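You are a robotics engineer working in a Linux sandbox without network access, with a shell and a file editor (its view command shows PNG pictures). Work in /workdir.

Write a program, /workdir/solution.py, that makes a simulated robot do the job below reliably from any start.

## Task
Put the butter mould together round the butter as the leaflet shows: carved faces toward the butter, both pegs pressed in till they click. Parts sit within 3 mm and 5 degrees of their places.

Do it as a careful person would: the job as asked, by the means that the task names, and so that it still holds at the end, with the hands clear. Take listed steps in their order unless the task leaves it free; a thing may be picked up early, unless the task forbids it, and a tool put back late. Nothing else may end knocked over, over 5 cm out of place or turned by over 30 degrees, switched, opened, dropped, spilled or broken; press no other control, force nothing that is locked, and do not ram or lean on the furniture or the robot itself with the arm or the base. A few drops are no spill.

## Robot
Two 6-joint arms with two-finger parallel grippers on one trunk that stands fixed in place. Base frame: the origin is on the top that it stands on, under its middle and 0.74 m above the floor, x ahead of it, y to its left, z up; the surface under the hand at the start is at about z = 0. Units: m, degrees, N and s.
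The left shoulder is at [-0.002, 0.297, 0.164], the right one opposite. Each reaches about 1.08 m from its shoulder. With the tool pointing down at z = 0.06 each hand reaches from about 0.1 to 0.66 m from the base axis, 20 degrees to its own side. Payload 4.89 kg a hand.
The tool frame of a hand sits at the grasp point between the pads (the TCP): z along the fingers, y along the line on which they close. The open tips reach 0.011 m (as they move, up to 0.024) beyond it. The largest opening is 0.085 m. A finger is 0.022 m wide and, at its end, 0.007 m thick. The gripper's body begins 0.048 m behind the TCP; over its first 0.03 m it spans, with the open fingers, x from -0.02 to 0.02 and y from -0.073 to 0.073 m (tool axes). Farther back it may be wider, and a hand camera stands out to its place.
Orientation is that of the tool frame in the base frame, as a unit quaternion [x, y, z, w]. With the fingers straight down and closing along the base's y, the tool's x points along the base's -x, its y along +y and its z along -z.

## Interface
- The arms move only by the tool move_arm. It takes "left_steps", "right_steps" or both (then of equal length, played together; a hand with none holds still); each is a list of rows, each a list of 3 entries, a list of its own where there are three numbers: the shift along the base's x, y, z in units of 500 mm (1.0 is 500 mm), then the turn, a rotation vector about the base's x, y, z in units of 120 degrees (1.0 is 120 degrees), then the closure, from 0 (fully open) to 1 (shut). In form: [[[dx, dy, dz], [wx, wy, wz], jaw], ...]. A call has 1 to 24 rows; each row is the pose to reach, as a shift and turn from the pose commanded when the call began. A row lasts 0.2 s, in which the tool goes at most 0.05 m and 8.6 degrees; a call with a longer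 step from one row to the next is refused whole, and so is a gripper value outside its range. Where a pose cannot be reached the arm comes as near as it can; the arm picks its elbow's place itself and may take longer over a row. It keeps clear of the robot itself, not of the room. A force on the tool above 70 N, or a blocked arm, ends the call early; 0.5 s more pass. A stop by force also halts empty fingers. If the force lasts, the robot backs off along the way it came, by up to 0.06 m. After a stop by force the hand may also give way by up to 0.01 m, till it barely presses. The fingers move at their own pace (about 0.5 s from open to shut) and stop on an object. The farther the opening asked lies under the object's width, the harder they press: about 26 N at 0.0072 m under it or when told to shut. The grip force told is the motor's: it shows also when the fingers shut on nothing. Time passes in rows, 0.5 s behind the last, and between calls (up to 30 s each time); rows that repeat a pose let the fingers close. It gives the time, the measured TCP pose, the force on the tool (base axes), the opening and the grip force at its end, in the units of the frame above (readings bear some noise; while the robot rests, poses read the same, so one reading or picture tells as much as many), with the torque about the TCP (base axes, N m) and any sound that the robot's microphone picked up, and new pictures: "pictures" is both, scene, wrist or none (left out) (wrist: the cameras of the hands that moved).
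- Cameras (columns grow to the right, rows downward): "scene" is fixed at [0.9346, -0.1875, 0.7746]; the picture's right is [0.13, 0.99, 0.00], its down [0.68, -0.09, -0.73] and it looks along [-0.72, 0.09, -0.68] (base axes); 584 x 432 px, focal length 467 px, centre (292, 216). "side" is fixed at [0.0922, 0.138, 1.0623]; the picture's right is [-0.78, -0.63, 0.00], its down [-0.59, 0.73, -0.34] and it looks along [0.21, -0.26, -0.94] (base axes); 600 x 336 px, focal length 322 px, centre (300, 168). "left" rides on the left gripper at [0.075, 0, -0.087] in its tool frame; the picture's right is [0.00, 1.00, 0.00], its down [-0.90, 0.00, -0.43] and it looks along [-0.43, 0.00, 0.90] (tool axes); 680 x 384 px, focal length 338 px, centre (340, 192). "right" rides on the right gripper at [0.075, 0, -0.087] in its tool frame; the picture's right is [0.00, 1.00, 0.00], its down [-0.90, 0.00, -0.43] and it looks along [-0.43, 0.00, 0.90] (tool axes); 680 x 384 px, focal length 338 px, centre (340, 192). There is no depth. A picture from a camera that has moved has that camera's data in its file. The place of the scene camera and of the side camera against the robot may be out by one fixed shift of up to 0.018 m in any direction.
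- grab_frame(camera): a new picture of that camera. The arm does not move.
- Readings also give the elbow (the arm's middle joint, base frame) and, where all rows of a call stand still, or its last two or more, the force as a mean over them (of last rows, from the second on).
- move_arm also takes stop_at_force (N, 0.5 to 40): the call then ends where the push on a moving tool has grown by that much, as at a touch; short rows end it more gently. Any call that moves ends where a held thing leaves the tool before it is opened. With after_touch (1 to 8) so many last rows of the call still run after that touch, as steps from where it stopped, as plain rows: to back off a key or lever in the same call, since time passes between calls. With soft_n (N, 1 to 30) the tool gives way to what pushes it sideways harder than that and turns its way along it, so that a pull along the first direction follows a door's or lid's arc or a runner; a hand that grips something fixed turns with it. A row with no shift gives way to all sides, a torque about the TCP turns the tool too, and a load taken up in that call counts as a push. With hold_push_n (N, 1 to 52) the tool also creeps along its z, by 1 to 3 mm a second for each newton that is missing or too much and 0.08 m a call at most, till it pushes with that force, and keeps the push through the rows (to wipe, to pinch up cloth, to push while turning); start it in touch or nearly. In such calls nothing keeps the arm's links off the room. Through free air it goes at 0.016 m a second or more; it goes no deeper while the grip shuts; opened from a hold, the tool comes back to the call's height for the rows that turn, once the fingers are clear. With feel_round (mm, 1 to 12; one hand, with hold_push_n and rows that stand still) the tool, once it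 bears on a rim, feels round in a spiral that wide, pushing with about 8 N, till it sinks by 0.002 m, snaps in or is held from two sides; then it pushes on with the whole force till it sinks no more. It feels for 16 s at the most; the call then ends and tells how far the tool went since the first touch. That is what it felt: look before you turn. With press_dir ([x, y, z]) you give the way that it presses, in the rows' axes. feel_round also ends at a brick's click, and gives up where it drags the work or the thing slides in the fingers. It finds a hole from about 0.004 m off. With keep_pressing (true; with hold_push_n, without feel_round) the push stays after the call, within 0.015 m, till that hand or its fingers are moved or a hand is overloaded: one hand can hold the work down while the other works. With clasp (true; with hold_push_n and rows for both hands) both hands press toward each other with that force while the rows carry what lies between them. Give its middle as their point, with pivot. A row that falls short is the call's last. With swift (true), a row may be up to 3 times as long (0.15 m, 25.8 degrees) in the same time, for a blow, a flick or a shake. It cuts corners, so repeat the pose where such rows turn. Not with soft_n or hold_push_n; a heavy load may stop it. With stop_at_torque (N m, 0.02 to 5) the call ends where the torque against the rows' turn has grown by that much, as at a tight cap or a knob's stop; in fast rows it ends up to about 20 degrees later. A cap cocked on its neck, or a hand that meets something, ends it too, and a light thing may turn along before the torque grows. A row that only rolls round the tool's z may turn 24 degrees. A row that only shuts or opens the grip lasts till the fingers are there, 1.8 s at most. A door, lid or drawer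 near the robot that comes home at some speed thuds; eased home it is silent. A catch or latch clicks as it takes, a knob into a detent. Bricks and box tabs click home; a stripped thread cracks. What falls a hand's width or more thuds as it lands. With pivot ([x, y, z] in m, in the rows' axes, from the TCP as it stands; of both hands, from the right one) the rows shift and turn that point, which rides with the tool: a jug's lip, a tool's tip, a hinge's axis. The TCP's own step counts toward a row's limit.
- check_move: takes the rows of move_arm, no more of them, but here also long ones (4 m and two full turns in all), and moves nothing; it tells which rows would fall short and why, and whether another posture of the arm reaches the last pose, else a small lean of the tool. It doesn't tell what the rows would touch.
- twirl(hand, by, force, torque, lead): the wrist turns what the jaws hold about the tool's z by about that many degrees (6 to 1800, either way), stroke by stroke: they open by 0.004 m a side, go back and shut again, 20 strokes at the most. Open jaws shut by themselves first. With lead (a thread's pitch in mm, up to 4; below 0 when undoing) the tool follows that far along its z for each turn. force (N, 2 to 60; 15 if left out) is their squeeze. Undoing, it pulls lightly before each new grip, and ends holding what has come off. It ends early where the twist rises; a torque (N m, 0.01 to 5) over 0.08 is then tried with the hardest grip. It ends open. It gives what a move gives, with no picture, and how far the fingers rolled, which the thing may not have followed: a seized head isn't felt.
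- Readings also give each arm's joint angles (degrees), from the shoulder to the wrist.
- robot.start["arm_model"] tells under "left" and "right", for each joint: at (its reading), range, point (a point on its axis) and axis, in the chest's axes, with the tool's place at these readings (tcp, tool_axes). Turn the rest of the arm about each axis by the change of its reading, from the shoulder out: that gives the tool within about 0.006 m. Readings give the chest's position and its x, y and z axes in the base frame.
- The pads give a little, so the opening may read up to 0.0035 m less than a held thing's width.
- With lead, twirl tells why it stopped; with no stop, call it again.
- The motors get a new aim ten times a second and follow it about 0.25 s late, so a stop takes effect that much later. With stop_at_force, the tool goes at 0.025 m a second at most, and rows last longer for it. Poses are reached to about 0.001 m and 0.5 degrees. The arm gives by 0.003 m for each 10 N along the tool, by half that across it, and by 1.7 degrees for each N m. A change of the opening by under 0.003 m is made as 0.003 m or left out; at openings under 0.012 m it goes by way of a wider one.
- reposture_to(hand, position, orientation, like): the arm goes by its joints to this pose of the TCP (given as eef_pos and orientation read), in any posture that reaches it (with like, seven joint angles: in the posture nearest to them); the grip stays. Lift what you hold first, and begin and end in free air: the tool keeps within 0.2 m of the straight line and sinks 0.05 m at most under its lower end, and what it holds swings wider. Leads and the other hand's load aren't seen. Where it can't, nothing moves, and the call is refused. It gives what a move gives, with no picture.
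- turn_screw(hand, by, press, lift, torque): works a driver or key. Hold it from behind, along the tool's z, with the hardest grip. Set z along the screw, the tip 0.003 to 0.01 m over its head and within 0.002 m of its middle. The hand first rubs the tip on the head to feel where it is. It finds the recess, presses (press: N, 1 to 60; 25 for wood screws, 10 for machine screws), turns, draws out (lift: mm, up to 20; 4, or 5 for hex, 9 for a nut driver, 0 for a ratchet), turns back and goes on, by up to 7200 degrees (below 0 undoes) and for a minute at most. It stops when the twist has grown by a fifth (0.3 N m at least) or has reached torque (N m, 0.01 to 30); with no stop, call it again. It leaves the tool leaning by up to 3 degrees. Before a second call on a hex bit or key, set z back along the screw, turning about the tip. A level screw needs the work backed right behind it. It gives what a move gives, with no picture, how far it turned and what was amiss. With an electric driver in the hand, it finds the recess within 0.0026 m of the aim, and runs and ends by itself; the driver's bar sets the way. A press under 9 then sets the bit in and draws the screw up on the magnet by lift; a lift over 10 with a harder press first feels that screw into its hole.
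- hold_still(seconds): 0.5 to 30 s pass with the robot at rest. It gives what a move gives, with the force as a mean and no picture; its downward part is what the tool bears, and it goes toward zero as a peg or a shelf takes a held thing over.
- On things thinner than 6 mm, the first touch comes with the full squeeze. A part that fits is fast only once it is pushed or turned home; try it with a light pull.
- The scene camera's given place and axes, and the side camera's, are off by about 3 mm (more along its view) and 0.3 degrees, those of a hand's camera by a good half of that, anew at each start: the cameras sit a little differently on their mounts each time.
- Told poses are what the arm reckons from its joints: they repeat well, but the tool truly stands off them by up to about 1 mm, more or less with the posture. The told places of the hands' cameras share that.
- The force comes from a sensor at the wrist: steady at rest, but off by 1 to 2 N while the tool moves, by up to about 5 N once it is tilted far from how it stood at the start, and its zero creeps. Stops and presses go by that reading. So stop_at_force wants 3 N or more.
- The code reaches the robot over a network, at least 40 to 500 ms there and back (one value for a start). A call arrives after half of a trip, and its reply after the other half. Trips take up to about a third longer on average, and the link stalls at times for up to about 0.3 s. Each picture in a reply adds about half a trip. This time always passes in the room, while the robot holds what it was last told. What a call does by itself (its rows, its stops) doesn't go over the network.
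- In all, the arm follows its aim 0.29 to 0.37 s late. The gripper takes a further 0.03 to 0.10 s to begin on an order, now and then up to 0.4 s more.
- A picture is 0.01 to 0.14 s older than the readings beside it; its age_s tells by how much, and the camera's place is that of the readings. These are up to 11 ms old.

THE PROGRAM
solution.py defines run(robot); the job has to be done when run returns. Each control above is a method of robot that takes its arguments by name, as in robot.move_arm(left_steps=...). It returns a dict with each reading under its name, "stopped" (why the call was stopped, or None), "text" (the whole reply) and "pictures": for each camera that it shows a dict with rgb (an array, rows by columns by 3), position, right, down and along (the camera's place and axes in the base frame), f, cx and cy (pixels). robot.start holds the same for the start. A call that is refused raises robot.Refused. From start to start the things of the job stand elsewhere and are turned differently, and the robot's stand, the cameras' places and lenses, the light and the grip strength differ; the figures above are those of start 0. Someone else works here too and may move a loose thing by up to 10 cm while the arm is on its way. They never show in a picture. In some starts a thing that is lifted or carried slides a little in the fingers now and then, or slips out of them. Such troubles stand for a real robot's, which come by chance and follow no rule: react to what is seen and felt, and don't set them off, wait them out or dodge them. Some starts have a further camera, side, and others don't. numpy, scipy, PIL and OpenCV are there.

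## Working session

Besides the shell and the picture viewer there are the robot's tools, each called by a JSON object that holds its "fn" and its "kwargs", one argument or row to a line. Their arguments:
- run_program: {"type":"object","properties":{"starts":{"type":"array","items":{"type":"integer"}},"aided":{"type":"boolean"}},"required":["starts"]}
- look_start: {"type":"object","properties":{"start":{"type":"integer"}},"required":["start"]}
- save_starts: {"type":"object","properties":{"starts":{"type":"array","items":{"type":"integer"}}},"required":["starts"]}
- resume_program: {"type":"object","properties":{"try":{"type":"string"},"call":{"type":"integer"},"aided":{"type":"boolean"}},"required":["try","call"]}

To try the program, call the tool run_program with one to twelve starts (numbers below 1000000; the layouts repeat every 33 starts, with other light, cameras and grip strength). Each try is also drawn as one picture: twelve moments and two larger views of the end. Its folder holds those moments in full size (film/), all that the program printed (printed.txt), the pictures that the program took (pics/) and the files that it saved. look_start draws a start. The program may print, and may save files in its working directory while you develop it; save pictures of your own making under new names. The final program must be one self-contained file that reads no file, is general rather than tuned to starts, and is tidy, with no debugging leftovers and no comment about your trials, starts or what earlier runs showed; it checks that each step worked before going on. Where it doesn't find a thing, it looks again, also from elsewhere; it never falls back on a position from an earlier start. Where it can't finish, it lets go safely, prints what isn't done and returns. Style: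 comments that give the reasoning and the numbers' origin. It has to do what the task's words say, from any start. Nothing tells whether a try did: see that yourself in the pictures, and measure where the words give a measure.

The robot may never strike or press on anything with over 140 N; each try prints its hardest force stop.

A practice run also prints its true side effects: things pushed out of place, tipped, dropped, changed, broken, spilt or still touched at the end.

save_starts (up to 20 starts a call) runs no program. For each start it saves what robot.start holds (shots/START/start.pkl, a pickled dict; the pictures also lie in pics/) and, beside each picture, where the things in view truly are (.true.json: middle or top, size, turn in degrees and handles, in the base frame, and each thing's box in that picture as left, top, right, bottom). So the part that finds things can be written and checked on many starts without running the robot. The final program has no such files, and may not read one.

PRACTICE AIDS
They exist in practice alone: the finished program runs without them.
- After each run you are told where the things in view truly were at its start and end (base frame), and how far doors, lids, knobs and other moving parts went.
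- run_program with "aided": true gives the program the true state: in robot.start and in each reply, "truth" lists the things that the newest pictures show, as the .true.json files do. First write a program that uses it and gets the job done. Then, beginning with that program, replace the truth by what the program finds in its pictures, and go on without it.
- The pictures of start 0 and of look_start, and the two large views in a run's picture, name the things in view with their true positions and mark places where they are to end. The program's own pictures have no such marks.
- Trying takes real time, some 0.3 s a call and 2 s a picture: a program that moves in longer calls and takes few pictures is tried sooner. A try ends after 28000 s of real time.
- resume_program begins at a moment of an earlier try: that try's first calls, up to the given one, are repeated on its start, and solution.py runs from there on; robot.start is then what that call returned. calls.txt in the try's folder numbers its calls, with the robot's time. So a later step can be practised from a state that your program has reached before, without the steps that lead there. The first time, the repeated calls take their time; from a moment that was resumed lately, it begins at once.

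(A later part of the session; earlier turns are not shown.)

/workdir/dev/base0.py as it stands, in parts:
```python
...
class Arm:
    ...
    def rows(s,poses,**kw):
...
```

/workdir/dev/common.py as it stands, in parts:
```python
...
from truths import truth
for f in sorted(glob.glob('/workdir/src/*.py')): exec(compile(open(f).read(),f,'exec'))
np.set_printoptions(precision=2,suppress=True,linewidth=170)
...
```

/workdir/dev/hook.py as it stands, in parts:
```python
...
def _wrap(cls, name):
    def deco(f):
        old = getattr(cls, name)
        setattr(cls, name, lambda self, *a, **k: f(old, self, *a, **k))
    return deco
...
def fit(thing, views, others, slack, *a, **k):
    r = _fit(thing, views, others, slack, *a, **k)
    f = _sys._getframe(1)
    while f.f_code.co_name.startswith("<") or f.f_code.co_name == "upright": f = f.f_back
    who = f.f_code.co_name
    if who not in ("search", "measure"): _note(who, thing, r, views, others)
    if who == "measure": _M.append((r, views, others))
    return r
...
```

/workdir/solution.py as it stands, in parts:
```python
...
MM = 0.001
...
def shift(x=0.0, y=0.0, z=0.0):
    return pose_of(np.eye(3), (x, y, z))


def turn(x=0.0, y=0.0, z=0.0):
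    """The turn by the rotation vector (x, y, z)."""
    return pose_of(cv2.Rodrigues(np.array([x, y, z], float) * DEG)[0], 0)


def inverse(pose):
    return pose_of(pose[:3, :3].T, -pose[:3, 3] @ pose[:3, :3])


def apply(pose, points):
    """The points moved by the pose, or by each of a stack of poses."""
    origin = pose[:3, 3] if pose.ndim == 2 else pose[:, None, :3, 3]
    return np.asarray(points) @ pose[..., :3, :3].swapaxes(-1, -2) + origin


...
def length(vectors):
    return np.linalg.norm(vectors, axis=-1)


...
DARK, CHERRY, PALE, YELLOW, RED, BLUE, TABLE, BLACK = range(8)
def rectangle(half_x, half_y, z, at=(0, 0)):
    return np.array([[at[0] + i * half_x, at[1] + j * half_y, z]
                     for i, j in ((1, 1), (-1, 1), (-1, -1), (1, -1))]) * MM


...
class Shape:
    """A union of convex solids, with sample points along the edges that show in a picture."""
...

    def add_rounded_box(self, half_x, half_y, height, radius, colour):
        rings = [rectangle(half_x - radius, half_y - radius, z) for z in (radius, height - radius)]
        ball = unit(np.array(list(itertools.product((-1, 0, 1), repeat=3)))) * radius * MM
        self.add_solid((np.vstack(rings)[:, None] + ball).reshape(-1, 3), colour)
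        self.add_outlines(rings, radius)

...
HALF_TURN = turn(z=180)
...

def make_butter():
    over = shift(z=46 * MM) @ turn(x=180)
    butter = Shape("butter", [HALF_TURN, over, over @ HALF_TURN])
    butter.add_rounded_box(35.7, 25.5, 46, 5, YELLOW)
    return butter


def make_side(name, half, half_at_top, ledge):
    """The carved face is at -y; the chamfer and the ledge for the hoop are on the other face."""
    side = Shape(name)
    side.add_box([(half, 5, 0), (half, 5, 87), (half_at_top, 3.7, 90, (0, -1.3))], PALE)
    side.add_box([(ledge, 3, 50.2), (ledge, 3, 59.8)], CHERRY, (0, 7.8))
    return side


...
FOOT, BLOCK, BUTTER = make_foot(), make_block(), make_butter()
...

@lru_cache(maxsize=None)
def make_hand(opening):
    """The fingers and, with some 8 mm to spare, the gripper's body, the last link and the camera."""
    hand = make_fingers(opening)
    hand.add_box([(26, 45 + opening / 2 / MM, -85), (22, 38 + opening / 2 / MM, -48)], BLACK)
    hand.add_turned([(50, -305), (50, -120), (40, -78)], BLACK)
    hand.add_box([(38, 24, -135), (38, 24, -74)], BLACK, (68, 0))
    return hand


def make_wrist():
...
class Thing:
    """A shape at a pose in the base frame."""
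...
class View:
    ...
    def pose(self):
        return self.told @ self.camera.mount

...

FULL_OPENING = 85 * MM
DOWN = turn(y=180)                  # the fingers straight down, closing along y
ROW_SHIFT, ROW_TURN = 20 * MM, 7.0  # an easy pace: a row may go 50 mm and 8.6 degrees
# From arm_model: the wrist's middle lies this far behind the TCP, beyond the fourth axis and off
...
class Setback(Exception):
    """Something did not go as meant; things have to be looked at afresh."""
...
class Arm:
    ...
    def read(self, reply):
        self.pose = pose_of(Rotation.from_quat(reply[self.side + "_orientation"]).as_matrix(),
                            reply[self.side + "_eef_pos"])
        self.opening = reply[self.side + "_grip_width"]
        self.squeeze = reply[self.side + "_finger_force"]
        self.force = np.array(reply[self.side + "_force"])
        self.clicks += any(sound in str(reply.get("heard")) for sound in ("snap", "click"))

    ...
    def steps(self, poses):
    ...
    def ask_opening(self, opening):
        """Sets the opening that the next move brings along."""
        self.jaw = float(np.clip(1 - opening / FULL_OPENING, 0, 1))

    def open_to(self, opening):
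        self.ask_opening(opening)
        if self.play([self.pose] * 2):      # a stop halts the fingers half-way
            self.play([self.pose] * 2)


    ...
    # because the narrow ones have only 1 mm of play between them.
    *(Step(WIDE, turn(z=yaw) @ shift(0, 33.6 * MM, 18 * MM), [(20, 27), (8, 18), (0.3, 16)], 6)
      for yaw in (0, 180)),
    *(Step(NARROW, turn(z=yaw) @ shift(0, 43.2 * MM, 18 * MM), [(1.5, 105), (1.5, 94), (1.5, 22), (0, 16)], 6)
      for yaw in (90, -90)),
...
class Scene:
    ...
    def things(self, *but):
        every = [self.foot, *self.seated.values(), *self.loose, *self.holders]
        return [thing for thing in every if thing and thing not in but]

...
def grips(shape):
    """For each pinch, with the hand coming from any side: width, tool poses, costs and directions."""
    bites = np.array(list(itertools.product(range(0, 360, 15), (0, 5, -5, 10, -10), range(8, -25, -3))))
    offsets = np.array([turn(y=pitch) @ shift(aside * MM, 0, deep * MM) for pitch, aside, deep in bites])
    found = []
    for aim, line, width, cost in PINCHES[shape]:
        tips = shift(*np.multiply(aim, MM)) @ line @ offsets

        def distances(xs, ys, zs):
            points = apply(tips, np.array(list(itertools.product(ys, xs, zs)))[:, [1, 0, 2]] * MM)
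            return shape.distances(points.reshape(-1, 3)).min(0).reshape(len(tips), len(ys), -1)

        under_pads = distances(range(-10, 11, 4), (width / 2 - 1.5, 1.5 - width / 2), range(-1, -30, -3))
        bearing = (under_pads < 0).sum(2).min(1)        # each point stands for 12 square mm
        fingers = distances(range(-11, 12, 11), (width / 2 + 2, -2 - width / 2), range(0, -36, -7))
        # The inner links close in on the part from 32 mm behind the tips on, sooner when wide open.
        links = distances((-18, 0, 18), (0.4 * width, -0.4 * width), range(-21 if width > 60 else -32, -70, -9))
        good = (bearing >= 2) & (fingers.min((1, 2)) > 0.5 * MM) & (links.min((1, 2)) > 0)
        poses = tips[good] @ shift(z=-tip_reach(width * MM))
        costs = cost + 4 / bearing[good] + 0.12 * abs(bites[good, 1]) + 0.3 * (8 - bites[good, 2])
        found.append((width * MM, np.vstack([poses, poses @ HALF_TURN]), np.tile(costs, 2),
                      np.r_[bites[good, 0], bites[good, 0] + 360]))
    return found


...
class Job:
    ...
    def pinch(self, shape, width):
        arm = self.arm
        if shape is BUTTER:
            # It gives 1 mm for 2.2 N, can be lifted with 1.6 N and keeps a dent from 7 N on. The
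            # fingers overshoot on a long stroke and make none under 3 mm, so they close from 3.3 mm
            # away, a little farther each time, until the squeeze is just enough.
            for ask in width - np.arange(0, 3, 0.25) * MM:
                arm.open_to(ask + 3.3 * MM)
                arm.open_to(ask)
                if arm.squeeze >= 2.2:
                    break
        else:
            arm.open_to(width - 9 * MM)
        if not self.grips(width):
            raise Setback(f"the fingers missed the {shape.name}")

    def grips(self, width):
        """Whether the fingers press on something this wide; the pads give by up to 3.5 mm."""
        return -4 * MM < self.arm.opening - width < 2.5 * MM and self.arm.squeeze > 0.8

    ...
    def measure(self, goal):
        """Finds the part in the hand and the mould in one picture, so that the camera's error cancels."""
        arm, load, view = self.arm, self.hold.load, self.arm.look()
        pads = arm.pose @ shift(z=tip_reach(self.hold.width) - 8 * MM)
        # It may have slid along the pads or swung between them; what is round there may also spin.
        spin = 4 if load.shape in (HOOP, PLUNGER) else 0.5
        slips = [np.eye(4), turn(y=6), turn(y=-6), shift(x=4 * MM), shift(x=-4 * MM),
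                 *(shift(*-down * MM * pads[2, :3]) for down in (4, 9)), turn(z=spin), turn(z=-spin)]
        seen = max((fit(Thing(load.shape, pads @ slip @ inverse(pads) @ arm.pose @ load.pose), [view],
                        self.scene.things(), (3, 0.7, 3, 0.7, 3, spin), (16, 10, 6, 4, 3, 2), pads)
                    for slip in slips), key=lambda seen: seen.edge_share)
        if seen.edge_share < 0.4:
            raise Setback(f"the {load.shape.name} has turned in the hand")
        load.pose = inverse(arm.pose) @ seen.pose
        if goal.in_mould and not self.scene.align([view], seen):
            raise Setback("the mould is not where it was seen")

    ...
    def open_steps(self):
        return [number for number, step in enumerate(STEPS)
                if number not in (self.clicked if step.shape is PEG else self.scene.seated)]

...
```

View /tmp/a.png

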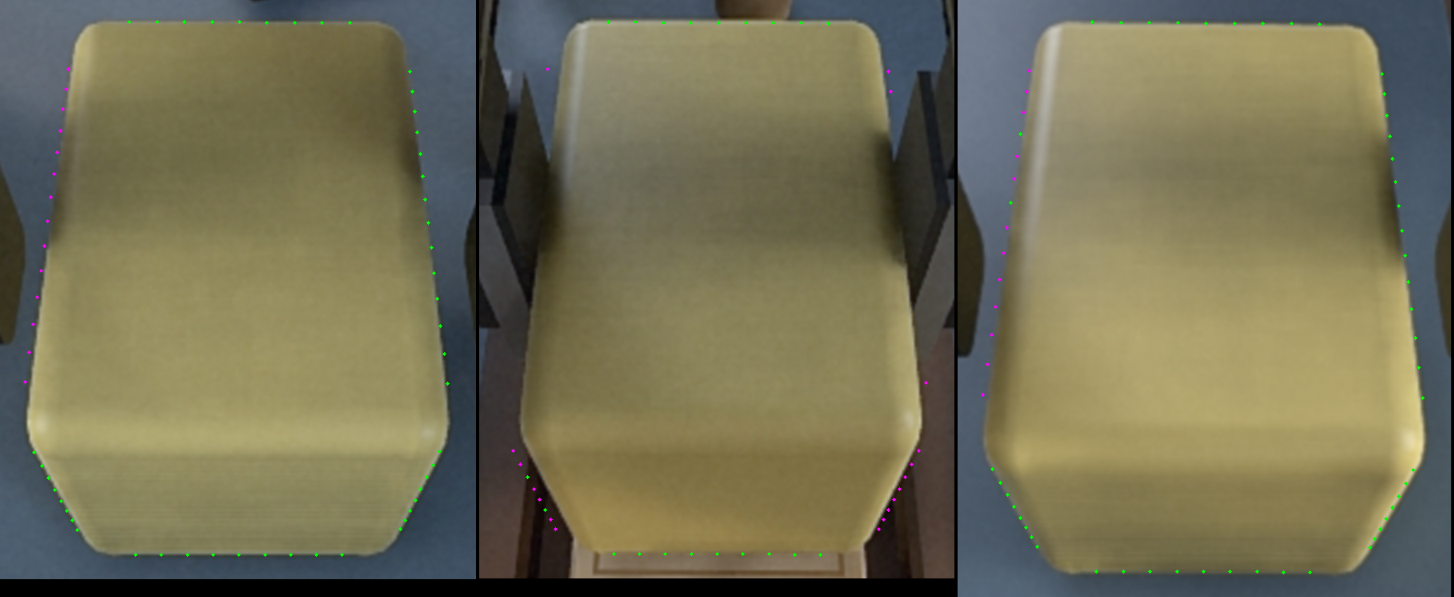

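```bash
cd /workdir && cat > dev/ed.py <<'E'
import glob
def rep(a,b,n=1):
    fs=[f for f in glob.glob('/workdir/src/*.py')+['/workdir/dev/hook.py','/workdir/dev/drops.py'] if glob.glob(f) and a in open(f).read()]
    assert len(fs)==1,(fs,a); s=open(fs[0]).read(); assert s.count(a)==n,(s.count(a),a); open(fs[0],'w').write(s.replace(a,b))
def between(a,z,b):
    """replaces from a up to (not including) z"""
    fs=[f for f in glob.glob('/workdir/src/*.py') if a in open(f).read()]
    assert len(fs)==1,(fs,a); s=open(fs[0]).read(); assert s.count(a)==1,a; i=s.index(a); j=s.index(z,i+1) if z else len(s); open(fs[0],'w').write(s[:i]+b+s[j:])
E
cat > dev/drops.py <<'E'
# test fixture: lets go of parts in mid-carry
_DROP = {0: .5, 1: .3, 2: 1, 3: 1, 4: 1, 5: 1, 6: .7, 7: 1, 8: .7, 9: .8}
_RNG = [None]; _SKIP = set()
@_wrap(Job, "__init__")
def _(old, self, robot):
    global _JOB
    old(self, robot); _JOB = self; _RNG[0] = np.random.default_rng(int(np.sum(robot.start["pictures"]["scene"]["rgb"])))
@_wrap(Arm, "follow")
def _(old, self, poses, **k):
    if _sys._getframe(2).f_code.co_name in ("put", "carry") and _RNG[0].random() < _DROP.pop(_JOB.open_steps()[0], 0):
        n = int(_RNG[0].integers(1, len(poses) + 1)); print("  DROP", _JOB.hold.load.shape.name, n, len(poses), poses[n - 1][:3, 3] / MM)
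        if n > 4: old(self, poses[:n - 4])
        part = (poses + poses[-1:])[max(0, n - 4):n + 1]; rows = self.steps(part)
        self.ask_opening(_JOB.hold.width + 16 * MM); list(rows.values())[0][-1][2] = self.jaw
        self.read(self.robot.move_arm(**rows)); raise Setback("DROP")
    old(self, poses, **k)
@_wrap(Job, "open_steps")
def _(old, self): return [k for k in old(self) if k not in _SKIP]
@_wrap(Job, "work")
def _(old, self):
    global MOVES_A_STEP
    MOVES_A_STEP = 5
    while True:
        old(self)
        if not self.open_steps() or self.hold: break
        k = self.open_steps()[0]; _SKIP.add(k); print("GIVE UP", k)
        if k < 2: break
        if k < 7: _SKIP.update((6, 7, 8))
    _SKIP.clear()
_print0 = print
def print(*a, **k):
    _print0(*(("  " + a[0],) + a[1:] if str(a[0]).startswith("Setback") else a), **k)
E
cat > dev/build.sh <<'E'
#!/bin/sh
cd /workdir
case "$1" in
final) cat src/*.py > solution.py;;
drops) (cat src/*.py; sed '/^#EXTRA/r dev/drops.py' dev/hook.py) > solution.py;;
*) cat src/*.py dev/hook.py > solution.py;;
esac
python -c "import ast;ast.parse(open('/workdir/solution.py').read())"; wc -l solution.py
E
cd dev && python - <<'E'
from ed import *
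between('def make_butter():','def make_side','''@lru_cache(maxsize=None)
def make_butter(x=1.0, y=1.0, z=1.0):
    """The pat, squeezed to these shares of its size."""
    over = shift(z=46 * MM) @ turn(x=180)
    butter = Shape("butter", [HALF_TURN, over, over @ HALF_TURN])
    butter.add_rounded_box(35.7 * x, 25.5 * y, (23 - 23 * z, 23 + 23 * z), 5, YELLOW)
    return butter


''')
rep('''    def add_rounded_box(self, half_x, half_y, height, radius, colour):
        rings = [rectangle(half_x - radius, half_y - radius, z) for z in (radius, height - radius)]''','''    def add_rounded_box(self, half_x, half_y, heights, radius, colour):
        rings = [rectangle(half_x - radius, half_y - radius, z) for z in np.add(heights, (radius, -radius))]''')
between('        seen = max((fit(Thing(load.shape, pads','        if seen.edge_share < 0.4','''        shape = load.shape
        if shape is BUTTER:
            shape = make_butter(*(1 - abs(load.pose[1, :3]) * (1 - arm.opening / self.hold.width)).round(2))
        found = [fit(Thing(shape, pads @ slip @ inverse(pads) @ arm.pose @ load.pose), [view],
                     self.scene.things(), (2, 0.7, 2, 0.7, 3, spin), (16, 10, 6, 4, 3, 2), pads)
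                 for slip in slips]
        # One picture tells depth poorly, so a slide is believed only if it fits clearly better.
        seen = max(found, key=lambda seen: seen.edge_share + 0.06 * (seen is found[0]))
''')
between('            for ask in width - np.arange','        else:\n            arm.open_to(width - 9','''            for ask in width - np.arange(0.75, 3, 0.25) * MM:
                arm.open_to(ask + 3.3 * MM)
                arm.open_to(ask)
                # The squeeze reads 0.5 N off, so it is averaged with what the opening implies.
                if arm.squeeze > 1.2 and (arm.squeeze + 2.2 * (width - arm.opening) / MM) / 2 > 2.1:
                    break
''')
rep("[(20, 27), (8, 18), (0.3, 16)]","[(20, 27), (8, 18), (-0.8, 16), (-0.8, 5)]")
rep("(1.5, 22), (0, 16)]","(1.5, 22), (-0.4, 16)]")
rep('''        found.append((width * MM, np.vstack([poses, poses @ HALF_TURN]), np.tile(costs, 2),
                      np.r_[bites[good, 0], bites[good, 0] + 360]))''','''        # Either way round, but rather with the camera on the side where it sees more of the part.
        poses = np.vstack([poses, poses @ HALF_TURN])
        costs = np.tile(costs, 2) + 15 * length(apply(poses, [CAMERA])[:, 0] - shape.middle)
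        found.append((width * MM, poses, costs, np.r_[bites[good, 0], bites[good, 0] + 360]))''')
rep('''FULL_OPENING = 85 * MM
''','''FULL_OPENING = 85 * MM
CAMERA = (0.075, 0, -0.087)         # in the tool's frame
''')
rep("self.arm.squeeze > 0.8","self.arm.squeeze > 0.5")
E
cd .. && dev/build.sh drops
```

```text
1828 solution.py
```

{"fn": "run_program", "kwargs": {
  "starts": [0,19,7,4],
  "aided": true
}}

```text
start 0: the program ran to its end; ended at 1539 s after 871 calls; force stops 0; side effects: none; picture: runs/017_start0/film.png
truly, at the start (base frame, m): carved rosette block middle [0.151, -0.253, 0.025], turned 81.0 degrees; cold butter pat middle [0.181, -0.357, 0.035], turned -56.0 degrees; wide mould side middle [0.448, 0.065, 0.057], turned -90.0 degrees; wide mould side middle [0.363, 0.125, 0.057], turned -90.0 degrees; narrow mould side middle [0.448, -0.315, 0.057], turned -90.0 degrees; narrow mould side middle [0.448, -0.415, 0.057], turned -90.0 degrees; mould hoop middle [0.235, 0.095, 0.02], turned -90.0 degrees; butter plunger middle [0.204, -0.136, 0.044], turned -120.0 degrees; locking peg middle [0.34, -0.315, 0.064], turned -90.0 degrees; locking peg middle [0.34, -0.415, 0.064], turned -90.0 degrees; butter mould leaflet middle [0.623, 0.077, 0.133], turned -94.0 degrees; yellow t-shirt middle [0.608, -0.295, 0.032], its own corners (two of the hem, then the upper outer ends) [[0.547, -0.298, 0.002], [0.601, -0.292, 0.001], [0.642, -0.396, 0.001], [0.558, -0.217, 0.001]], the middle of its top edge [0.691, -0.304, 0.003], 19% lying open; folded green t-shirt middle [0.595, -0.62, 0.031], turned 91.0 degrees; folded blue t-shirt middle [0.585, -0.624, 0.01], turned 89.0 degrees; butter mould foot middle [0.35,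 -0.135, 0.027], turned -90.0 degrees; blue dairy board middle [0.32, -0.135, 0.018], turned -90.0 degrees
truly, at the end (base frame, m): carved rosette block middle [0.35, -0.135, 0.039], turned 90.0 degrees; cold butter pat middle [0.349, -0.134, 0.077], turned -90.0 degrees; wide mould side middle [0.386, -0.134, 0.075], turned -90.0 degrees; wide mould side middle [0.314, -0.134, 0.075], turned 90.0 degrees; narrow mould side middle [0.35, -0.088, 0.075], turned 0.0 degrees; narrow mould side middle [0.349, -0.181, 0.075], turned 180.0 degrees; mould hoop middle [0.35, -0.135, 0.098], turned 90.0 degrees; butter plunger middle [0.35, -0.135, 0.131], turned -90.0 degrees; locking peg middle [0.35, -0.213, 0.076], turned -17.0 degrees; locking peg middle [0.35, -0.057, 0.076], turned 4.0 degrees
The mould is put together.

start 19: the program ran to its end; ended at 876 s after 450 calls; force stops 0; side effects: bm short0 is still touched; picture: runs/017_start19/film.png
truly, at the start (base frame, m): carved rosette block middle [0.26, -0.291, 0.027], turned 107.0 degrees; cold butter pat middle [0.15, -0.311, 0.033], turned 144.0 degrees; wide mould side middle [0.448, 0.065, 0.057], turned -90.0 degrees; wide mould side middle [0.363, 0.125, 0.057], turned -90.0 degrees; narrow mould side middle [0.448, -0.315, 0.057], turned -90.0 degrees; narrow mould side middle [0.448, -0.415, 0.057], turned -90.0 degrees; mould hoop middle [0.182, 0.084, 0.02], turned -124.0 degrees; butter plunger middle [0.148, -0.074, 0.041], turned 166.0 degrees; locking peg middle [0.34, -0.315, 0.064], turned -90.0 degrees; locking peg middle [0.34, -0.415, 0.064], turned -90.0 degrees; butter mould leaflet middle [0.611, 0.081, 0.133], turned -86.0 degrees; yellow t-shirt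 middle [0.608, -0.295, 0.032], its own corners (two of the hem, then the upper outer ends) [[0.547, -0.298, 0.002], [0.601, -0.292, 0.001], [0.642, -0.396, 0.001], [0.558, -0.217, 0.001]], the middle of its top edge [0.691, -0.304, 0.003], 19% lying open; folded green t-shirt middle [0.595, -0.62, 0.031], turned 91.0 degrees; folded blue t-shirt middle [0.585, -0.624, 0.01], turned 89.0 degrees; butter mould foot middle [0.35, -0.135, 0.027], turned -90.0 degrees
truly, at the end (base frame, m): carved rosette block middle [0.35, -0.135, 0.039], turned 89.0 degrees; cold butter pat middle [0.35, -0.135, 0.077], turned 89.0 degrees; wide mould side middle [0.477, 0.02, 0.02], turned -90.0 degrees; wide mould side middle [0.363, 0.125, 0.057], turned -90.0 degrees; narrow mould side middle [0.304, 0.039, 0.057], turned -45.0 degrees; narrow mould side middle [0.448, -0.415, 0.057], turned -90.0 degrees; mould hoop middle [0.182, 0.084, 0.02], turned -124.0 degrees; butter plunger middle [0.148, -0.074, 0.041], turned 167.0 degrees; locking peg middle [0.34, -0.315, 0.064], turned -90.0 degrees; locking peg middle [0.34, -0.415, 0.064], turned -90.0 degrees; butter mould foot middle [0.35, -0.135, 0.027], turned -90.0 degrees; blue dairy board middle [0.32, -0.135, 0.018], turned -90.0 degrees; butter mould leaflet middle [0.611, 0.081, 0.133], turned -86.0 degrees
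GIVE UP 2
GIVE UP 3
CRASH ile "solution.py", line 1713, in <lambda>
    setattr(cls, name, lambda self, *a, **k: f(old, self, *a, **k))
                                             ~^^^^^^^^^^^^^^^^^^^^
  File "solution.py", line 1771, in _
    r = old(self, poses); print(f"     lowered {r/MM:.1f}", self.arm.force, "BLOCKED" * int(r > 3.5 * MM)); return r
  File "solution.py", line 1562, in lower
    raise Setback(f"the {self.hold.load.shape.name} has left the hand")
<run_path>.Setback: the narrow side has left the hand

start 7: the program ran to its end; ended at 2027 s after 1121 calls; force stops 0; side effects: none; picture: runs/017_start7/film.png
truly, at the start (base frame, m): carved rosette block middle [0.171, -0.239, 0.027], turned -70.0 degrees; cold butter pat middle [0.275, -0.449, 0.035], turned 117.0 degrees; wide mould side middle [0.448, 0.065, 0.057], turned -90.0 degrees; wide mould side middle [0.363, 0.125, 0.057], turned -90.0 degrees; narrow mould side middle [0.448, -0.315, 0.057], turned -90.0 degrees; narrow mould side middle [0.448, -0.415, 0.057], turned -90.0 degrees; mould hoop middle [0.203, 0.147, 0.02], turned 105.0 degrees; butter plunger middle [0.232, -0.061, 0.044], turned 169.0 degrees; locking peg middle [0.34, -0.315, 0.064], turned -90.0 degrees; locking peg middle [0.34, -0.415, 0.064], turned -90.0 degrees; butter mould leaflet middle [0.625, 0.101, 0.133], turned -93.0 degrees; yellow t-shirt middle [0.608, -0.295, 0.032], its own corners (two of the hem, then the upper outer ends) [[0.547, -0.298, 0.002], [0.601, -0.292, 0.001], [0.642, -0.396, 0.001], [0.558, -0.217, 0.001]], the middle of its top edge [0.691, -0.304, 0.003], 19% lying open; folded green t-shirt middle [0.595, -0.62, 0.031], turned 91.0 degrees; folded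 blue t-shirt middle [0.585, -0.624, 0.01], turned 89.0 degrees; butter mould foot middle [0.35, -0.135, 0.027], turned -90.0 degrees; blue dairy board middle [0.32, -0.135, 0.018], turned -90.0 degrees
truly, at the end (base frame, m): cold butter pat middle [0.351, -0.135, 0.077], turned 90.0 degrees; wide mould side middle [0.314, -0.136, 0.075], turned 90.0 degrees; wide mould side middle [0.387, -0.135, 0.075], turned -90.0 degrees; narrow mould side middle [0.351, -0.182, 0.075], turned 180.0 degrees; narrow mould side middle [0.351, -0.089, 0.075], turned 0.0 degrees; mould hoop middle [0.35, -0.135, 0.098], turned -90.0 degrees; butter plunger middle [0.196, -0.175, 0.037], turned 157.0 degrees; locking peg middle [0.34, -0.315, 0.064], turned -90.0 degrees; locking peg middle [0.34, -0.415, 0.064], turned -90.0 degrees; folded green t-shirt middle [0.595, -0.62, 0.031], turned 91.0 degrees; folded blue t-shirt middle [0.585, -0.624, 0.01], turned 89.0 degrees
GIVE UP 6
GIVE UP 9
Not done: peg, peg, plunger

start 4: the program ran to its end; ended at 1878 s after 957 calls; force stops 0; side effects: none; picture: runs/017_start4/film.png
truly, at the start (base frame, m): carved rosette block middle [0.19, -0.256, 0.027], turned -137.0 degrees; cold butter pat middle [0.271, -0.435, 0.035], turned 117.0 degrees; wide mould side middle [0.448, 0.065, 0.057], turned -90.0 degrees; wide mould side middle [0.363, 0.125, 0.057], turned -90.0 degrees; narrow mould side middle [0.448, -0.315, 0.057], turned -90.0 degrees; narrow mould side middle [0.448, -0.415, 0.057], turned -90.0 degrees; mould hoop middle [0.197, 0.183, 0.019], turned -23.0 degrees; butter plunger middle [0.206, -0.144, 0.044], turned 26.0 degrees; locking peg middle [0.34, -0.315, 0.064],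 turned -90.0 degrees; locking peg middle [0.34, -0.415, 0.064], turned -90.0 degrees; yellow t-shirt middle [0.608, -0.295, 0.032], its own corners (two of the hem, then the upper outer ends) [[0.547, -0.298, 0.002], [0.601, -0.292, 0.001], [0.642, -0.396, 0.001], [0.558, -0.217, 0.001]], the middle of its top edge [0.691, -0.304, 0.003], 19% lying open; butter mould foot middle [0.35, -0.135, 0.027], turned -90.0 degrees; butter mould leaflet middle [0.607, 0.054, 0.133], turned -90.0 degrees; folded green t-shirt middle [0.595, -0.62, 0.031], turned 91.0 degrees; blue dairy board middle [0.32, -0.135, 0.018], turned -90.0 degrees; folded blue t-shirt middle [0.585, -0.624, 0.01], turned 89.0 degrees
truly, at the end (base frame, m): carved rosette block middle [0.35, -0.135, 0.039], turned -90.0 degrees; cold butter pat middle [0.351, -0.135, 0.077], turned 90.0 degrees; wide mould side middle [0.314, -0.135, 0.075], turned 90.0 degrees; wide mould side middle [0.386, -0.135, 0.075], turned -90.0 degrees; narrow mould side middle [0.349, -0.181, 0.075], turned 180.0 degrees; narrow mould side middle [0.35, -0.089, 0.075], turned 0.0 degrees; mould hoop middle [0.35, -0.135, 0.098], turned -90.0 degrees; butter plunger middle [0.351, -0.135, 0.131], turned 90.0 degrees; locking peg middle [0.35, -0.057, 0.076], turned 15.0 degrees; locking peg middle [0.35, -0.213, 0.076], turned -67.0 degrees
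The mould is put together.
```

```bash
cd /workdir; ls; wc -l src/*.py; cat dev/build.sh; cat dev/drops.py
```

```text
dev
pics
runs
shots
solution.py
src
src_draft
start0
   74 src/10_geometry.py
  334 src/20_shapes.py
  403 src/30_vision.py
  200 src/40_arm.py
  176 src/50_scene.py
  145 src/60_plan.py
  366 src/70_job.py
 1698 total
#!/bin/sh
cd /workdir
case "$1" in
final) cat src/*.py > solution.py;;
drops) (cat src/*.py; sed '/^#EXTRA/r dev/drops.py' dev/hook.py) > solution.py;;
*) cat src/*.py dev/hook.py > solution.py;;
esac
python -c "import ast;ast.parse(open('/workdir/solution.py').read())"; wc -l solution.py
# test fixture: lets go of parts in mid-carry
_DROP = {0: .5, 1: .3, 2: 1, 3: 1, 4: 1, 5: 1, 6: .7, 7: 1, 8: .7, 9: .8}
_RNG = [None]; _SKIP = set()
@_wrap(Job, "__init__")
def _(old, self, robot):
    global _JOB
    old(self, robot); _JOB = self; _RNG[0] = np.random.default_rng(int(np.sum(robot.start["pictures"]["scene"]["rgb"])))
@_wrap(Arm, "follow")
def _(old, self, poses, **k):
    if _sys._getframe(2).f_code.co_name in ("put", "carry") and _RNG[0].random() < _DROP.pop(_JOB.open_steps()[0], 0):
        n = int(_RNG[0].integers(1, len(poses) + 1)); print("  DROP", _JOB.hold.load.shape.name, n, len(poses), poses[n - 1][:3, 3] / MM)
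        if n > 4: old(self, poses[:n - 4])
        part = (poses + poses[-1:])[max(0, n - 4):n + 1]; rows = self.steps(part)
        self.ask_opening(_JOB.hold.width + 16 * MM); list(rows.values())[0][-1][2] = self.jaw
        self.read(self.robot.move_arm(**rows)); raise Setback("DROP")
    old(self, poses, **k)
@_wrap(Job, "open_steps")
def _(old, self): return [k for k in old(self) if k not in _SKIP]
@_wrap(Job, "work")
def _(old, self):
    global MOVES_A_STEP
    MOVES_A_STEP = 5
    while True:
        old(self)
        if not self.open_steps() or self.hold: break
        k = self.open_steps()[0]; _SKIP.add(k); print("GIVE UP", k)
        if k < 2: break
        if k < 7: _SKIP.update((6, 7, 8))
    _SKIP.clear()
_print0 = print
def print(*a, **k):
    _print0(*(("  " + a[0],) + a[1:] if str(a[0]).startswith("Setback") else a), **k)
```

```bash
cd /workdir; cat src/10_geometry.py src/20_shapes.py
```

```text
"""Puts the butter mould together round the butter, in the order that the leaflet gives.

The hand cameras look the work area over, and a model of each part is fitted to the edges in their
pictures. One part after the other is then taken, measured in the hand against the mould, lowered
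under a force guard and checked from two sides; each peg is pressed until its click is heard.
After any setback the parts are looked for afresh, and one that has fallen is taken up as it lies,
if need be by setting it down more upright and gripping it again.
"""
import itertools
from collections import Counter, namedtuple
from functools import cached_property, lru_cache

import cv2
import numpy as np
from scipy.spatial import ConvexHull, KDTree
from scipy.spatial.transform import Rotation

MM = 0.001
DEG = np.pi / 180


# ------------------------------------------------------------------------------------------------
# Poses: 4 x 4 matrices, lengths in metres, angles given in degrees
# ------------------------------------------------------------------------------------------------

def pose_of(axes, origin):
    pose = np.eye(4)
    pose[:3, :3], pose[:3, 3] = axes, origin
    return pose


def shift(x=0.0, y=0.0, z=0.0):
    return pose_of(np.eye(3), (x, y, z))


def turn(x=0.0, y=0.0, z=0.0):
    """The turn by the rotation vector (x, y, z)."""
    return pose_of(cv2.Rodrigues(np.array([x, y, z], float) * DEG)[0], 0)


def inverse(pose):
    return pose_of(pose[:3, :3].T, -pose[:3, 3] @ pose[:3, :3])


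def apply(pose, points):
    """The points moved by the pose, or by each of a stack of poses."""
    origin = pose[:3, 3] if pose.ndim == 2 else pose[:, None, :3, 3]
    return np.asarray(points) @ pose[..., :3, :3].swapaxes(-1, -2) + origin


def turn_of(pose):
    return Rotation.from_matrix(pose[:3, :3]).as_rotvec() / DEG


def yaw_of(pose):
    return np.arctan2(pose[1, 0], pose[0, 0]) / DEG


def angle_between(a, b):
    return np.arccos(np.clip(np.dot(a, b), -1, 1)) / DEG


def length(vectors):
    return np.linalg.norm(vectors, axis=-1)


def unit(vectors):
    return vectors / (length(vectors)[..., None] + 1e-12)


def is_at(pose, goal, distance, angle):
    left = inverse(pose) @ goal
    return length(left[:3, 3]) <= distance and length(turn_of(left)) <= angle


# ------------------------------------------------------------------------------------------------
# Shapes. The sizes (mm, half sizes across) were measured by fitting these models to close-up
# pictures from the hand cameras. A part's origin is the middle of its underside, x runs along it
# and z points up as it sits in the mould.
# ------------------------------------------------------------------------------------------------

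DARK, CHERRY, PALE, YELLOW, RED, BLUE, TABLE, BLACK = range(8)


def rectangle(half_x, half_y, z, at=(0, 0)):
    return np.array([[at[0] + i * half_x, at[1] + j * half_y, z]
                     for i, j in ((1, 1), (-1, 1), (-1, -1), (1, -1))]) * MM


def circle(radius, z, at=(0, 0), count=16):
    a = np.arange(count) * 2 * np.pi / count
    return np.c_[at[0] + radius * np.cos(a), at[1] + radius * np.sin(a), np.full(count, z)] * MM


class Shape:
    """A union of convex solids, with sample points along the edges that show in a picture."""

    def __init__(self, name, alike=()):
        self.name = name
        self.alike = [np.eye(4), *alike]    # the turns that leave it as it was
        self.solids, self.colours, self.hulls = [], [], []
        self.edge_points, self.edge_ways, self.edge_radii = [], [], []

    def add_solid(self, corners, colour):
        planes = ConvexHull(corners).equations
        self.solids.append(planes[np.unique(planes.round(5), axis=0, return_index=True)[1]])
        self.colours.append(colour)
        self.hulls.append(corners)

    def add_line(self, a, b, radius=0):
        """An edge, or with radius the axis of a round surface."""
        count = max(5, int(length(b - a) / (4 * MM))) if length(b - a) > 5 * MM else 0
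        for k in range(1, count):
            self.edge_points.append(a + (b - a) * k / count)
            self.edge_ways.append(unit(b - a))
            self.edge_radii.append(radius * MM)

    def add_circle(self, radius, z, at=(0, 0)):
        ring = circle(radius, z, at, max(12, int(1.6 * radius)))
        self.edge_points += list(ring)
        self.edge_ways += list(unit(np.roll(ring, 1, 0) - np.roll(ring, -1, 0)))
        self.edge_radii += [0] * len(ring)

    def add_outlines(self, rings, radius=0):
        for k in range(4):
            for ring in rings:
                self.add_line(ring[k - 1], ring[k], radius)
            for low, high in zip(rings, rings[1:]):
                self.add_line(low[k], high[k], radius)

    def add_box(self, levels, colour, at=(0, 0)):
        """A box with chamfers, given as (half x, half y, z) from the bottom up."""
        rings = [rectangle(*level) + np.array([*at, 0]) * MM for level in levels]
        self.add_solid(np.vstack(rings), colour)
        self.add_outlines(rings)

    def add_frame(self, outside, levels, colour):
        """Four mitred walls; levels gives the opening as in add_box."""
        inner = [rectangle(*level) for level in levels]
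        outer = [rectangle(*outside, levels[k][2]) for k in (0, -1)]
        for k in range(4):
            self.add_solid(np.vstack([ring[[k - 1, k]] for ring in inner + outer]), colour)
        self.add_outlines(inner)
        self.add_outlines(outer)

    def add_turned(self, levels, colour, at=(0, 0)):
        """A round piece, given as (radius, z) from the bottom up."""
        self.add_solid(np.vstack([circle(*level, at) for level in levels]), colour)
        for level in levels:
            self.add_circle(*level, at)
        for (radius, low), (other, high) in zip(levels, levels[1:]):
            if radius == other:
                self.add_line(np.array([*at, low]) * MM, np.array([*at, high]) * MM, radius)

    def add_rounded_box(self, half_x, half_y, heights, radius, colour):
        rings = [rectangle(half_x - radius, half_y - radius, z) for z in np.add(heights, (radius, -radius))]
        ball = unit(np.array(list(itertools.product((-1, 0, 1), repeat=3)))) * radius * MM
        self.add_solid((np.vstack(rings)[:, None] + ball).reshape(-1, 3), colour)
        self.add_outlines(rings, radius)

    @cached_property
    def corners(self):
        return np.vstack(self.hulls)

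    @cached_property
    def middle(self):
        return (self.corners.min(0) + self.corners.max(0)) / 2

    @cached_property
    def reach(self):
        return length(self.corners - self.middle).max()

    @cached_property
    def cloud(self):
        """Evenly spread points in and round the shape, their distance to it and its colour there."""
        low, high = self.corners.min(0) - 14 * MM, self.corners.max(0) + 14 * MM
        steps = np.arange(30000)[:, None] / 1.22074408 ** np.arange(1, 4)    # the R3 sequence
        points = low + (high - low) * (steps % 1)
        each = self.distances(points)
        return points, each.min(0), np.array(self.colours)[each.argmin(0)]

    @cached_property
    def skin(self):
        """Evenly spread points on the surface, with their normals and colours."""
        close = abs(self.cloud[1] - 1.5 * MM) < 1.5 * MM
        points, distance, colours = (each[close] for each in self.cloud)
        normals = unit(np.stack([self.distances(points + 0.001 * MM * axis).min(0) - distance
                                 for axis in np.eye(3)], 1))
        points = points - distance[:, None] * normals
        on_it = abs(self.distances(points).min(0)) < 0.1 * MM
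        return points[on_it], normals[on_it], colours[on_it]

    @cached_property
    def feelers(self):
        """The points by which it is tested for contact: corners, sharp edges and some of the skin."""
        sharp = [point for point, radius in zip(self.edge_points, self.edge_radii) if not radius]
        return np.vstack([self.corners, self.skin[0][:400], *sharp])

    def distances(self, points):
        """From each solid, negative inside; too small off a corner, which errs on the safe side."""
        return np.array([(points @ s[:, :3].T + s[:, 3]).max(1) for s in self.solids])

    def edges(self, eye):
        """Edge points and their directions, with the round pieces' outlines as seen from eye."""
        points, ways = np.array(self.edge_points), np.array(self.edge_ways)
        radii = np.array(self.edge_radii)[:, None]
        aside = np.cross(ways, eye - points)
        near = np.minimum(1, radii / (length(aside)[:, None] + 1e-9))
        points = points + radii * near * np.cross(unit(aside), ways)
        aside, rounded = radii * np.sqrt(1 - near ** 2) * unit(aside), radii[:, 0] > 0
        return np.vstack([points + aside, (points - aside)[rounded]]), np.vstack([ways, ways[rounded]])

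    def cast(self, eye, rays):
        """For each unit ray: distance to the first hit (inf if none), its colour and its normal."""
        depth = np.full(len(rays), np.inf)
        colour, normal = np.full(len(rays), -1), np.zeros((len(rays), 3))
        near = np.flatnonzero(length(np.cross(rays, self.middle - eye)) < self.reach)
        for planes, tint in zip(self.solids, self.colours) if len(near) else ():
            slope = rays[near] @ planes[:, :3].T + 1e-12
            # Solids are shrunk by 0.05 mm, or they would hide their own edges.
            cut = -(planes[:, :3] @ eye + planes[:, 3] + 0.05 * MM) / slope
            entries = np.where(slope < 0, cut, -np.inf)
            enter, leave = entries.max(1), np.where(slope > 0, cut, np.inf).min(1)
            hit = (enter > 0) & (enter < leave) & (enter < depth[near])
            depth[near[hit]], colour[near[hit]] = enter[hit], tint
            normal[near[hit]] = planes[entries[hit].argmax(1), :3]
        return depth, colour, normal


HALF_TURN = turn(z=180)
EAR = 78            # mm from the mould's middle to a peg's axis
BOARD_TOP = 12 * MM


def make_foot():
    foot = Shape("foot", [HALF_TURN])
    foot.add_box([(97.6, 59.6, 0.3), (97.6, 59.6, 11.7)], DARK)
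    foot.add_frame((63, 53), [(48.7, 38.7, 11.7), (48.7, 38.7, 28), (50.7, 40.7, 30)], DARK)
    foot.add_frame((50, 40), [(38, 28, 11.7), (38, 28, 16), (40, 30, 18)], DARK)
    for at in ((EAR, 0), (-EAR, 0)):
        foot.add_turned([(13, 11.7), (13, 30)], DARK, at)
        foot.add_circle(7.3, 30, at)
    return foot


def make_block():
    block = Shape("rosette block", [HALF_TURN])
    block.add_box([(37.3, 27.3, 0.3), (37.3, 27.3, 29.7)], PALE)
    return block


@lru_cache(maxsize=None)
def make_butter(x=1.0, y=1.0, z=1.0):
    """The pat, squeezed to these shares of its size."""
    over = shift(z=46 * MM) @ turn(x=180)
    butter = Shape("butter", [HALF_TURN, over, over @ HALF_TURN])
    butter.add_rounded_box(35.7 * x, 25.5 * y, (23 - 23 * z, 23 + 23 * z), 5, YELLOW)
    return butter


def make_side(name, half, half_at_top, ledge):
    """The carved face is at -y; the chamfer and the ledge for the hoop are on the other face."""
    side = Shape(name)
    side.add_box([(half, 5, 0), (half, 5, 87), (half_at_top, 3.7, 90, (0, -1.3))], PALE)
    side.add_box([(ledge, 3, 50.2), (ledge, 3, 59.8)], CHERRY, (0, 7.8))
    return side


def make_rails(half):
    rails = Shape("rails")
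    for y in (10, -10):
        rails.add_box([(half, 3.9, 0), (half, 3.9, 10)], PALE, (0, y))
    return rails


def make_hoop():
    over = shift(z=16 * MM) @ turn(x=180)
    hoop = Shape("hoop", [HALF_TURN, over, over @ HALF_TURN])
    hoop.add_frame((63, 53), [(51, 41, 0), (49, 39, 2), (49, 39, 14), (51, 41, 16)], CHERRY)
    for sign in (1, -1):
        hoop.add_turned([(14, 0), (14, 16)], CHERRY, (sign * EAR, 0))
        hoop.add_box([(4.5, 10, 0), (4.5, 10, 16)], CHERRY, (sign * 66, 0))
        for z in (0, 16):
            hoop.add_circle(7.4, z, (sign * EAR, 0))
    return hoop


def make_peg():
    peg = Shape("peg", [turn(z=angle) for angle in range(30, 360, 30)])
    peg.add_turned([(4, 0), (5, 2), (5, 85)], PALE)
    peg.add_turned([(11, 85), (11, 100), (7, 104)], RED)
    return peg


def make_cup():
    cup = Shape("cup")
    cup.add_turned([(13, 0), (13, 24)], PALE)
    return cup


def make_plunger():
    plunger = Shape("plunger", [HALF_TURN])
    plunger.add_box([(36.8, 26.8, 2), (36.8, 26.8, 10.8)], CHERRY)
    plunger.add_turned([(9, 10.8), (9, 41)], CHERRY)
    plunger.add_turned([(10, 41), (15, 45), (15, 58), (10, 63)], CHERRY)
    return plunger


def make_board():
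    board = Shape("board", [HALF_TURN])
    board.add_box([(160, 340, 0), (160, 340, BOARD_TOP / MM)], BLUE)
    return board


def make_beyond():
    """The room that is left to the leaflet and whatever else stands beyond the board's far edge."""
    beyond = Shape("room beyond the board")
    beyond.add_box([(205, 400, 0, (395, 0)), (110, 400, 280, (490, 0))], BLACK)
    return beyond


BOARD, BEYOND = make_board(), make_beyond()
FOOT, BLOCK, BUTTER = make_foot(), make_block(), make_butter()
WIDE, NARROW = make_side("wide side", 48, 46, 35.8), make_side("narrow side", 27.5, 27.5, 15.3)
HOOP, PEG, PLUNGER = make_hoop(), make_peg(), make_plunger()
HOLDERS = {WIDE: make_rails(40), NARROW: make_rails(24), PEG: make_cup()}


def tip_reach(opening):
    """How far the finger tips stand beyond the TCP: they swing on an arc, from 11 to 24 mm."""
    return np.sqrt(0.057 ** 2 - (opening / 2 - 0.0062) ** 2) - 0.033


def make_fingers(opening, margin=0.0):
    """Both fingers with their outer links in the tool's frame, grown by margin (mm)."""
    fingers, pad, tip = Shape("hand"), opening / 2 / MM, tip_reach(opening) / MM
    for sign in (1, -1):
        for levels in ([(11, 0, 7, tip + margin), (11, 0, 14, tip - 22), (11, 0, 17, tip - 38)],
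                       [(13, 6, 17, tip - 28), (20, 5, 28, tip - 42), (20, 5, 36, tip - 60)]):
            fingers.add_solid(np.vstack([
                rectangle(half + margin, (out - inner) / 2 + margin, z,
                          (0, sign * (pad + (out + inner) / 2)))
                for half, inner, out, z in levels]), BLACK)
    return fingers


@lru_cache(maxsize=None)
def make_hand(opening):
    """The fingers and, with some 8 mm to spare, the gripper's body, the last link and the camera."""
    hand = make_fingers(opening)
    hand.add_box([(26, 45 + opening / 2 / MM, -85), (22, 38 + opening / 2 / MM, -48)], BLACK)
    hand.add_turned([(50, -305), (50, -120), (40, -78)], BLACK)
    hand.add_box([(38, 24, -135), (38, 24, -74)], BLACK, (68, 0))
    return hand


def make_wrist():
    """The two links before the last one: x along the fifth axis, y toward the arm's plane."""
    wrist = Shape("wrist")
    wrist.add_box([(55, 125, -50), (55, 125, 50)], BLACK, (-105, 75))
    return wrist


WRIST = make_wrist()


class Thing:
    """A shape at a pose in the base frame."""

    def __init__(self, shape, pose):
        self.shape, self.pose = shape, pose

    @property
    def middle(self):
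        return apply(self.pose, self.shape.middle)

    @property
    def corners(self):
        return apply(self.pose, self.shape.corners)

    @property
    def feelers(self):
        return apply(self.pose, self.shape.feelers)

    def distance(self, points):
        return self.shape.distances(apply(inverse(self.pose), points)).min(0)


def gap(things, others):
    """The least distance between the two groups, up to 20 mm; negative where they overlap."""
    least = 20 * MM
    for thing, other in itertools.product(things, others):
        if thing.distance([other.middle])[0] - other.shape.reach < least:
            least = min(least, thing.distance(other.feelers).min(), other.distance(thing.corners).min())
    return least


def cast(things, eye, rays):
    """For each unit ray: distance, index of the thing hit (-1 if none), colour and normal."""
    depth, index = np.full(len(rays), np.inf), np.full(len(rays), -1)
    colour, normal = np.full(len(rays), -1), np.zeros((len(rays), 3))
    for k, thing in enumerate(things):
        axes = thing.pose[:3, :3]
        d, c, n = thing.shape.cast((eye - thing.pose[:3, 3]) @ axes, rays @ axes)
        hit = d < depth
        depth[hit], index[hit], colour[hit], normal[hit] = d[hit], k, c[hit], n[hit] @ axes.T
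    return depth, index, colour, normal
```

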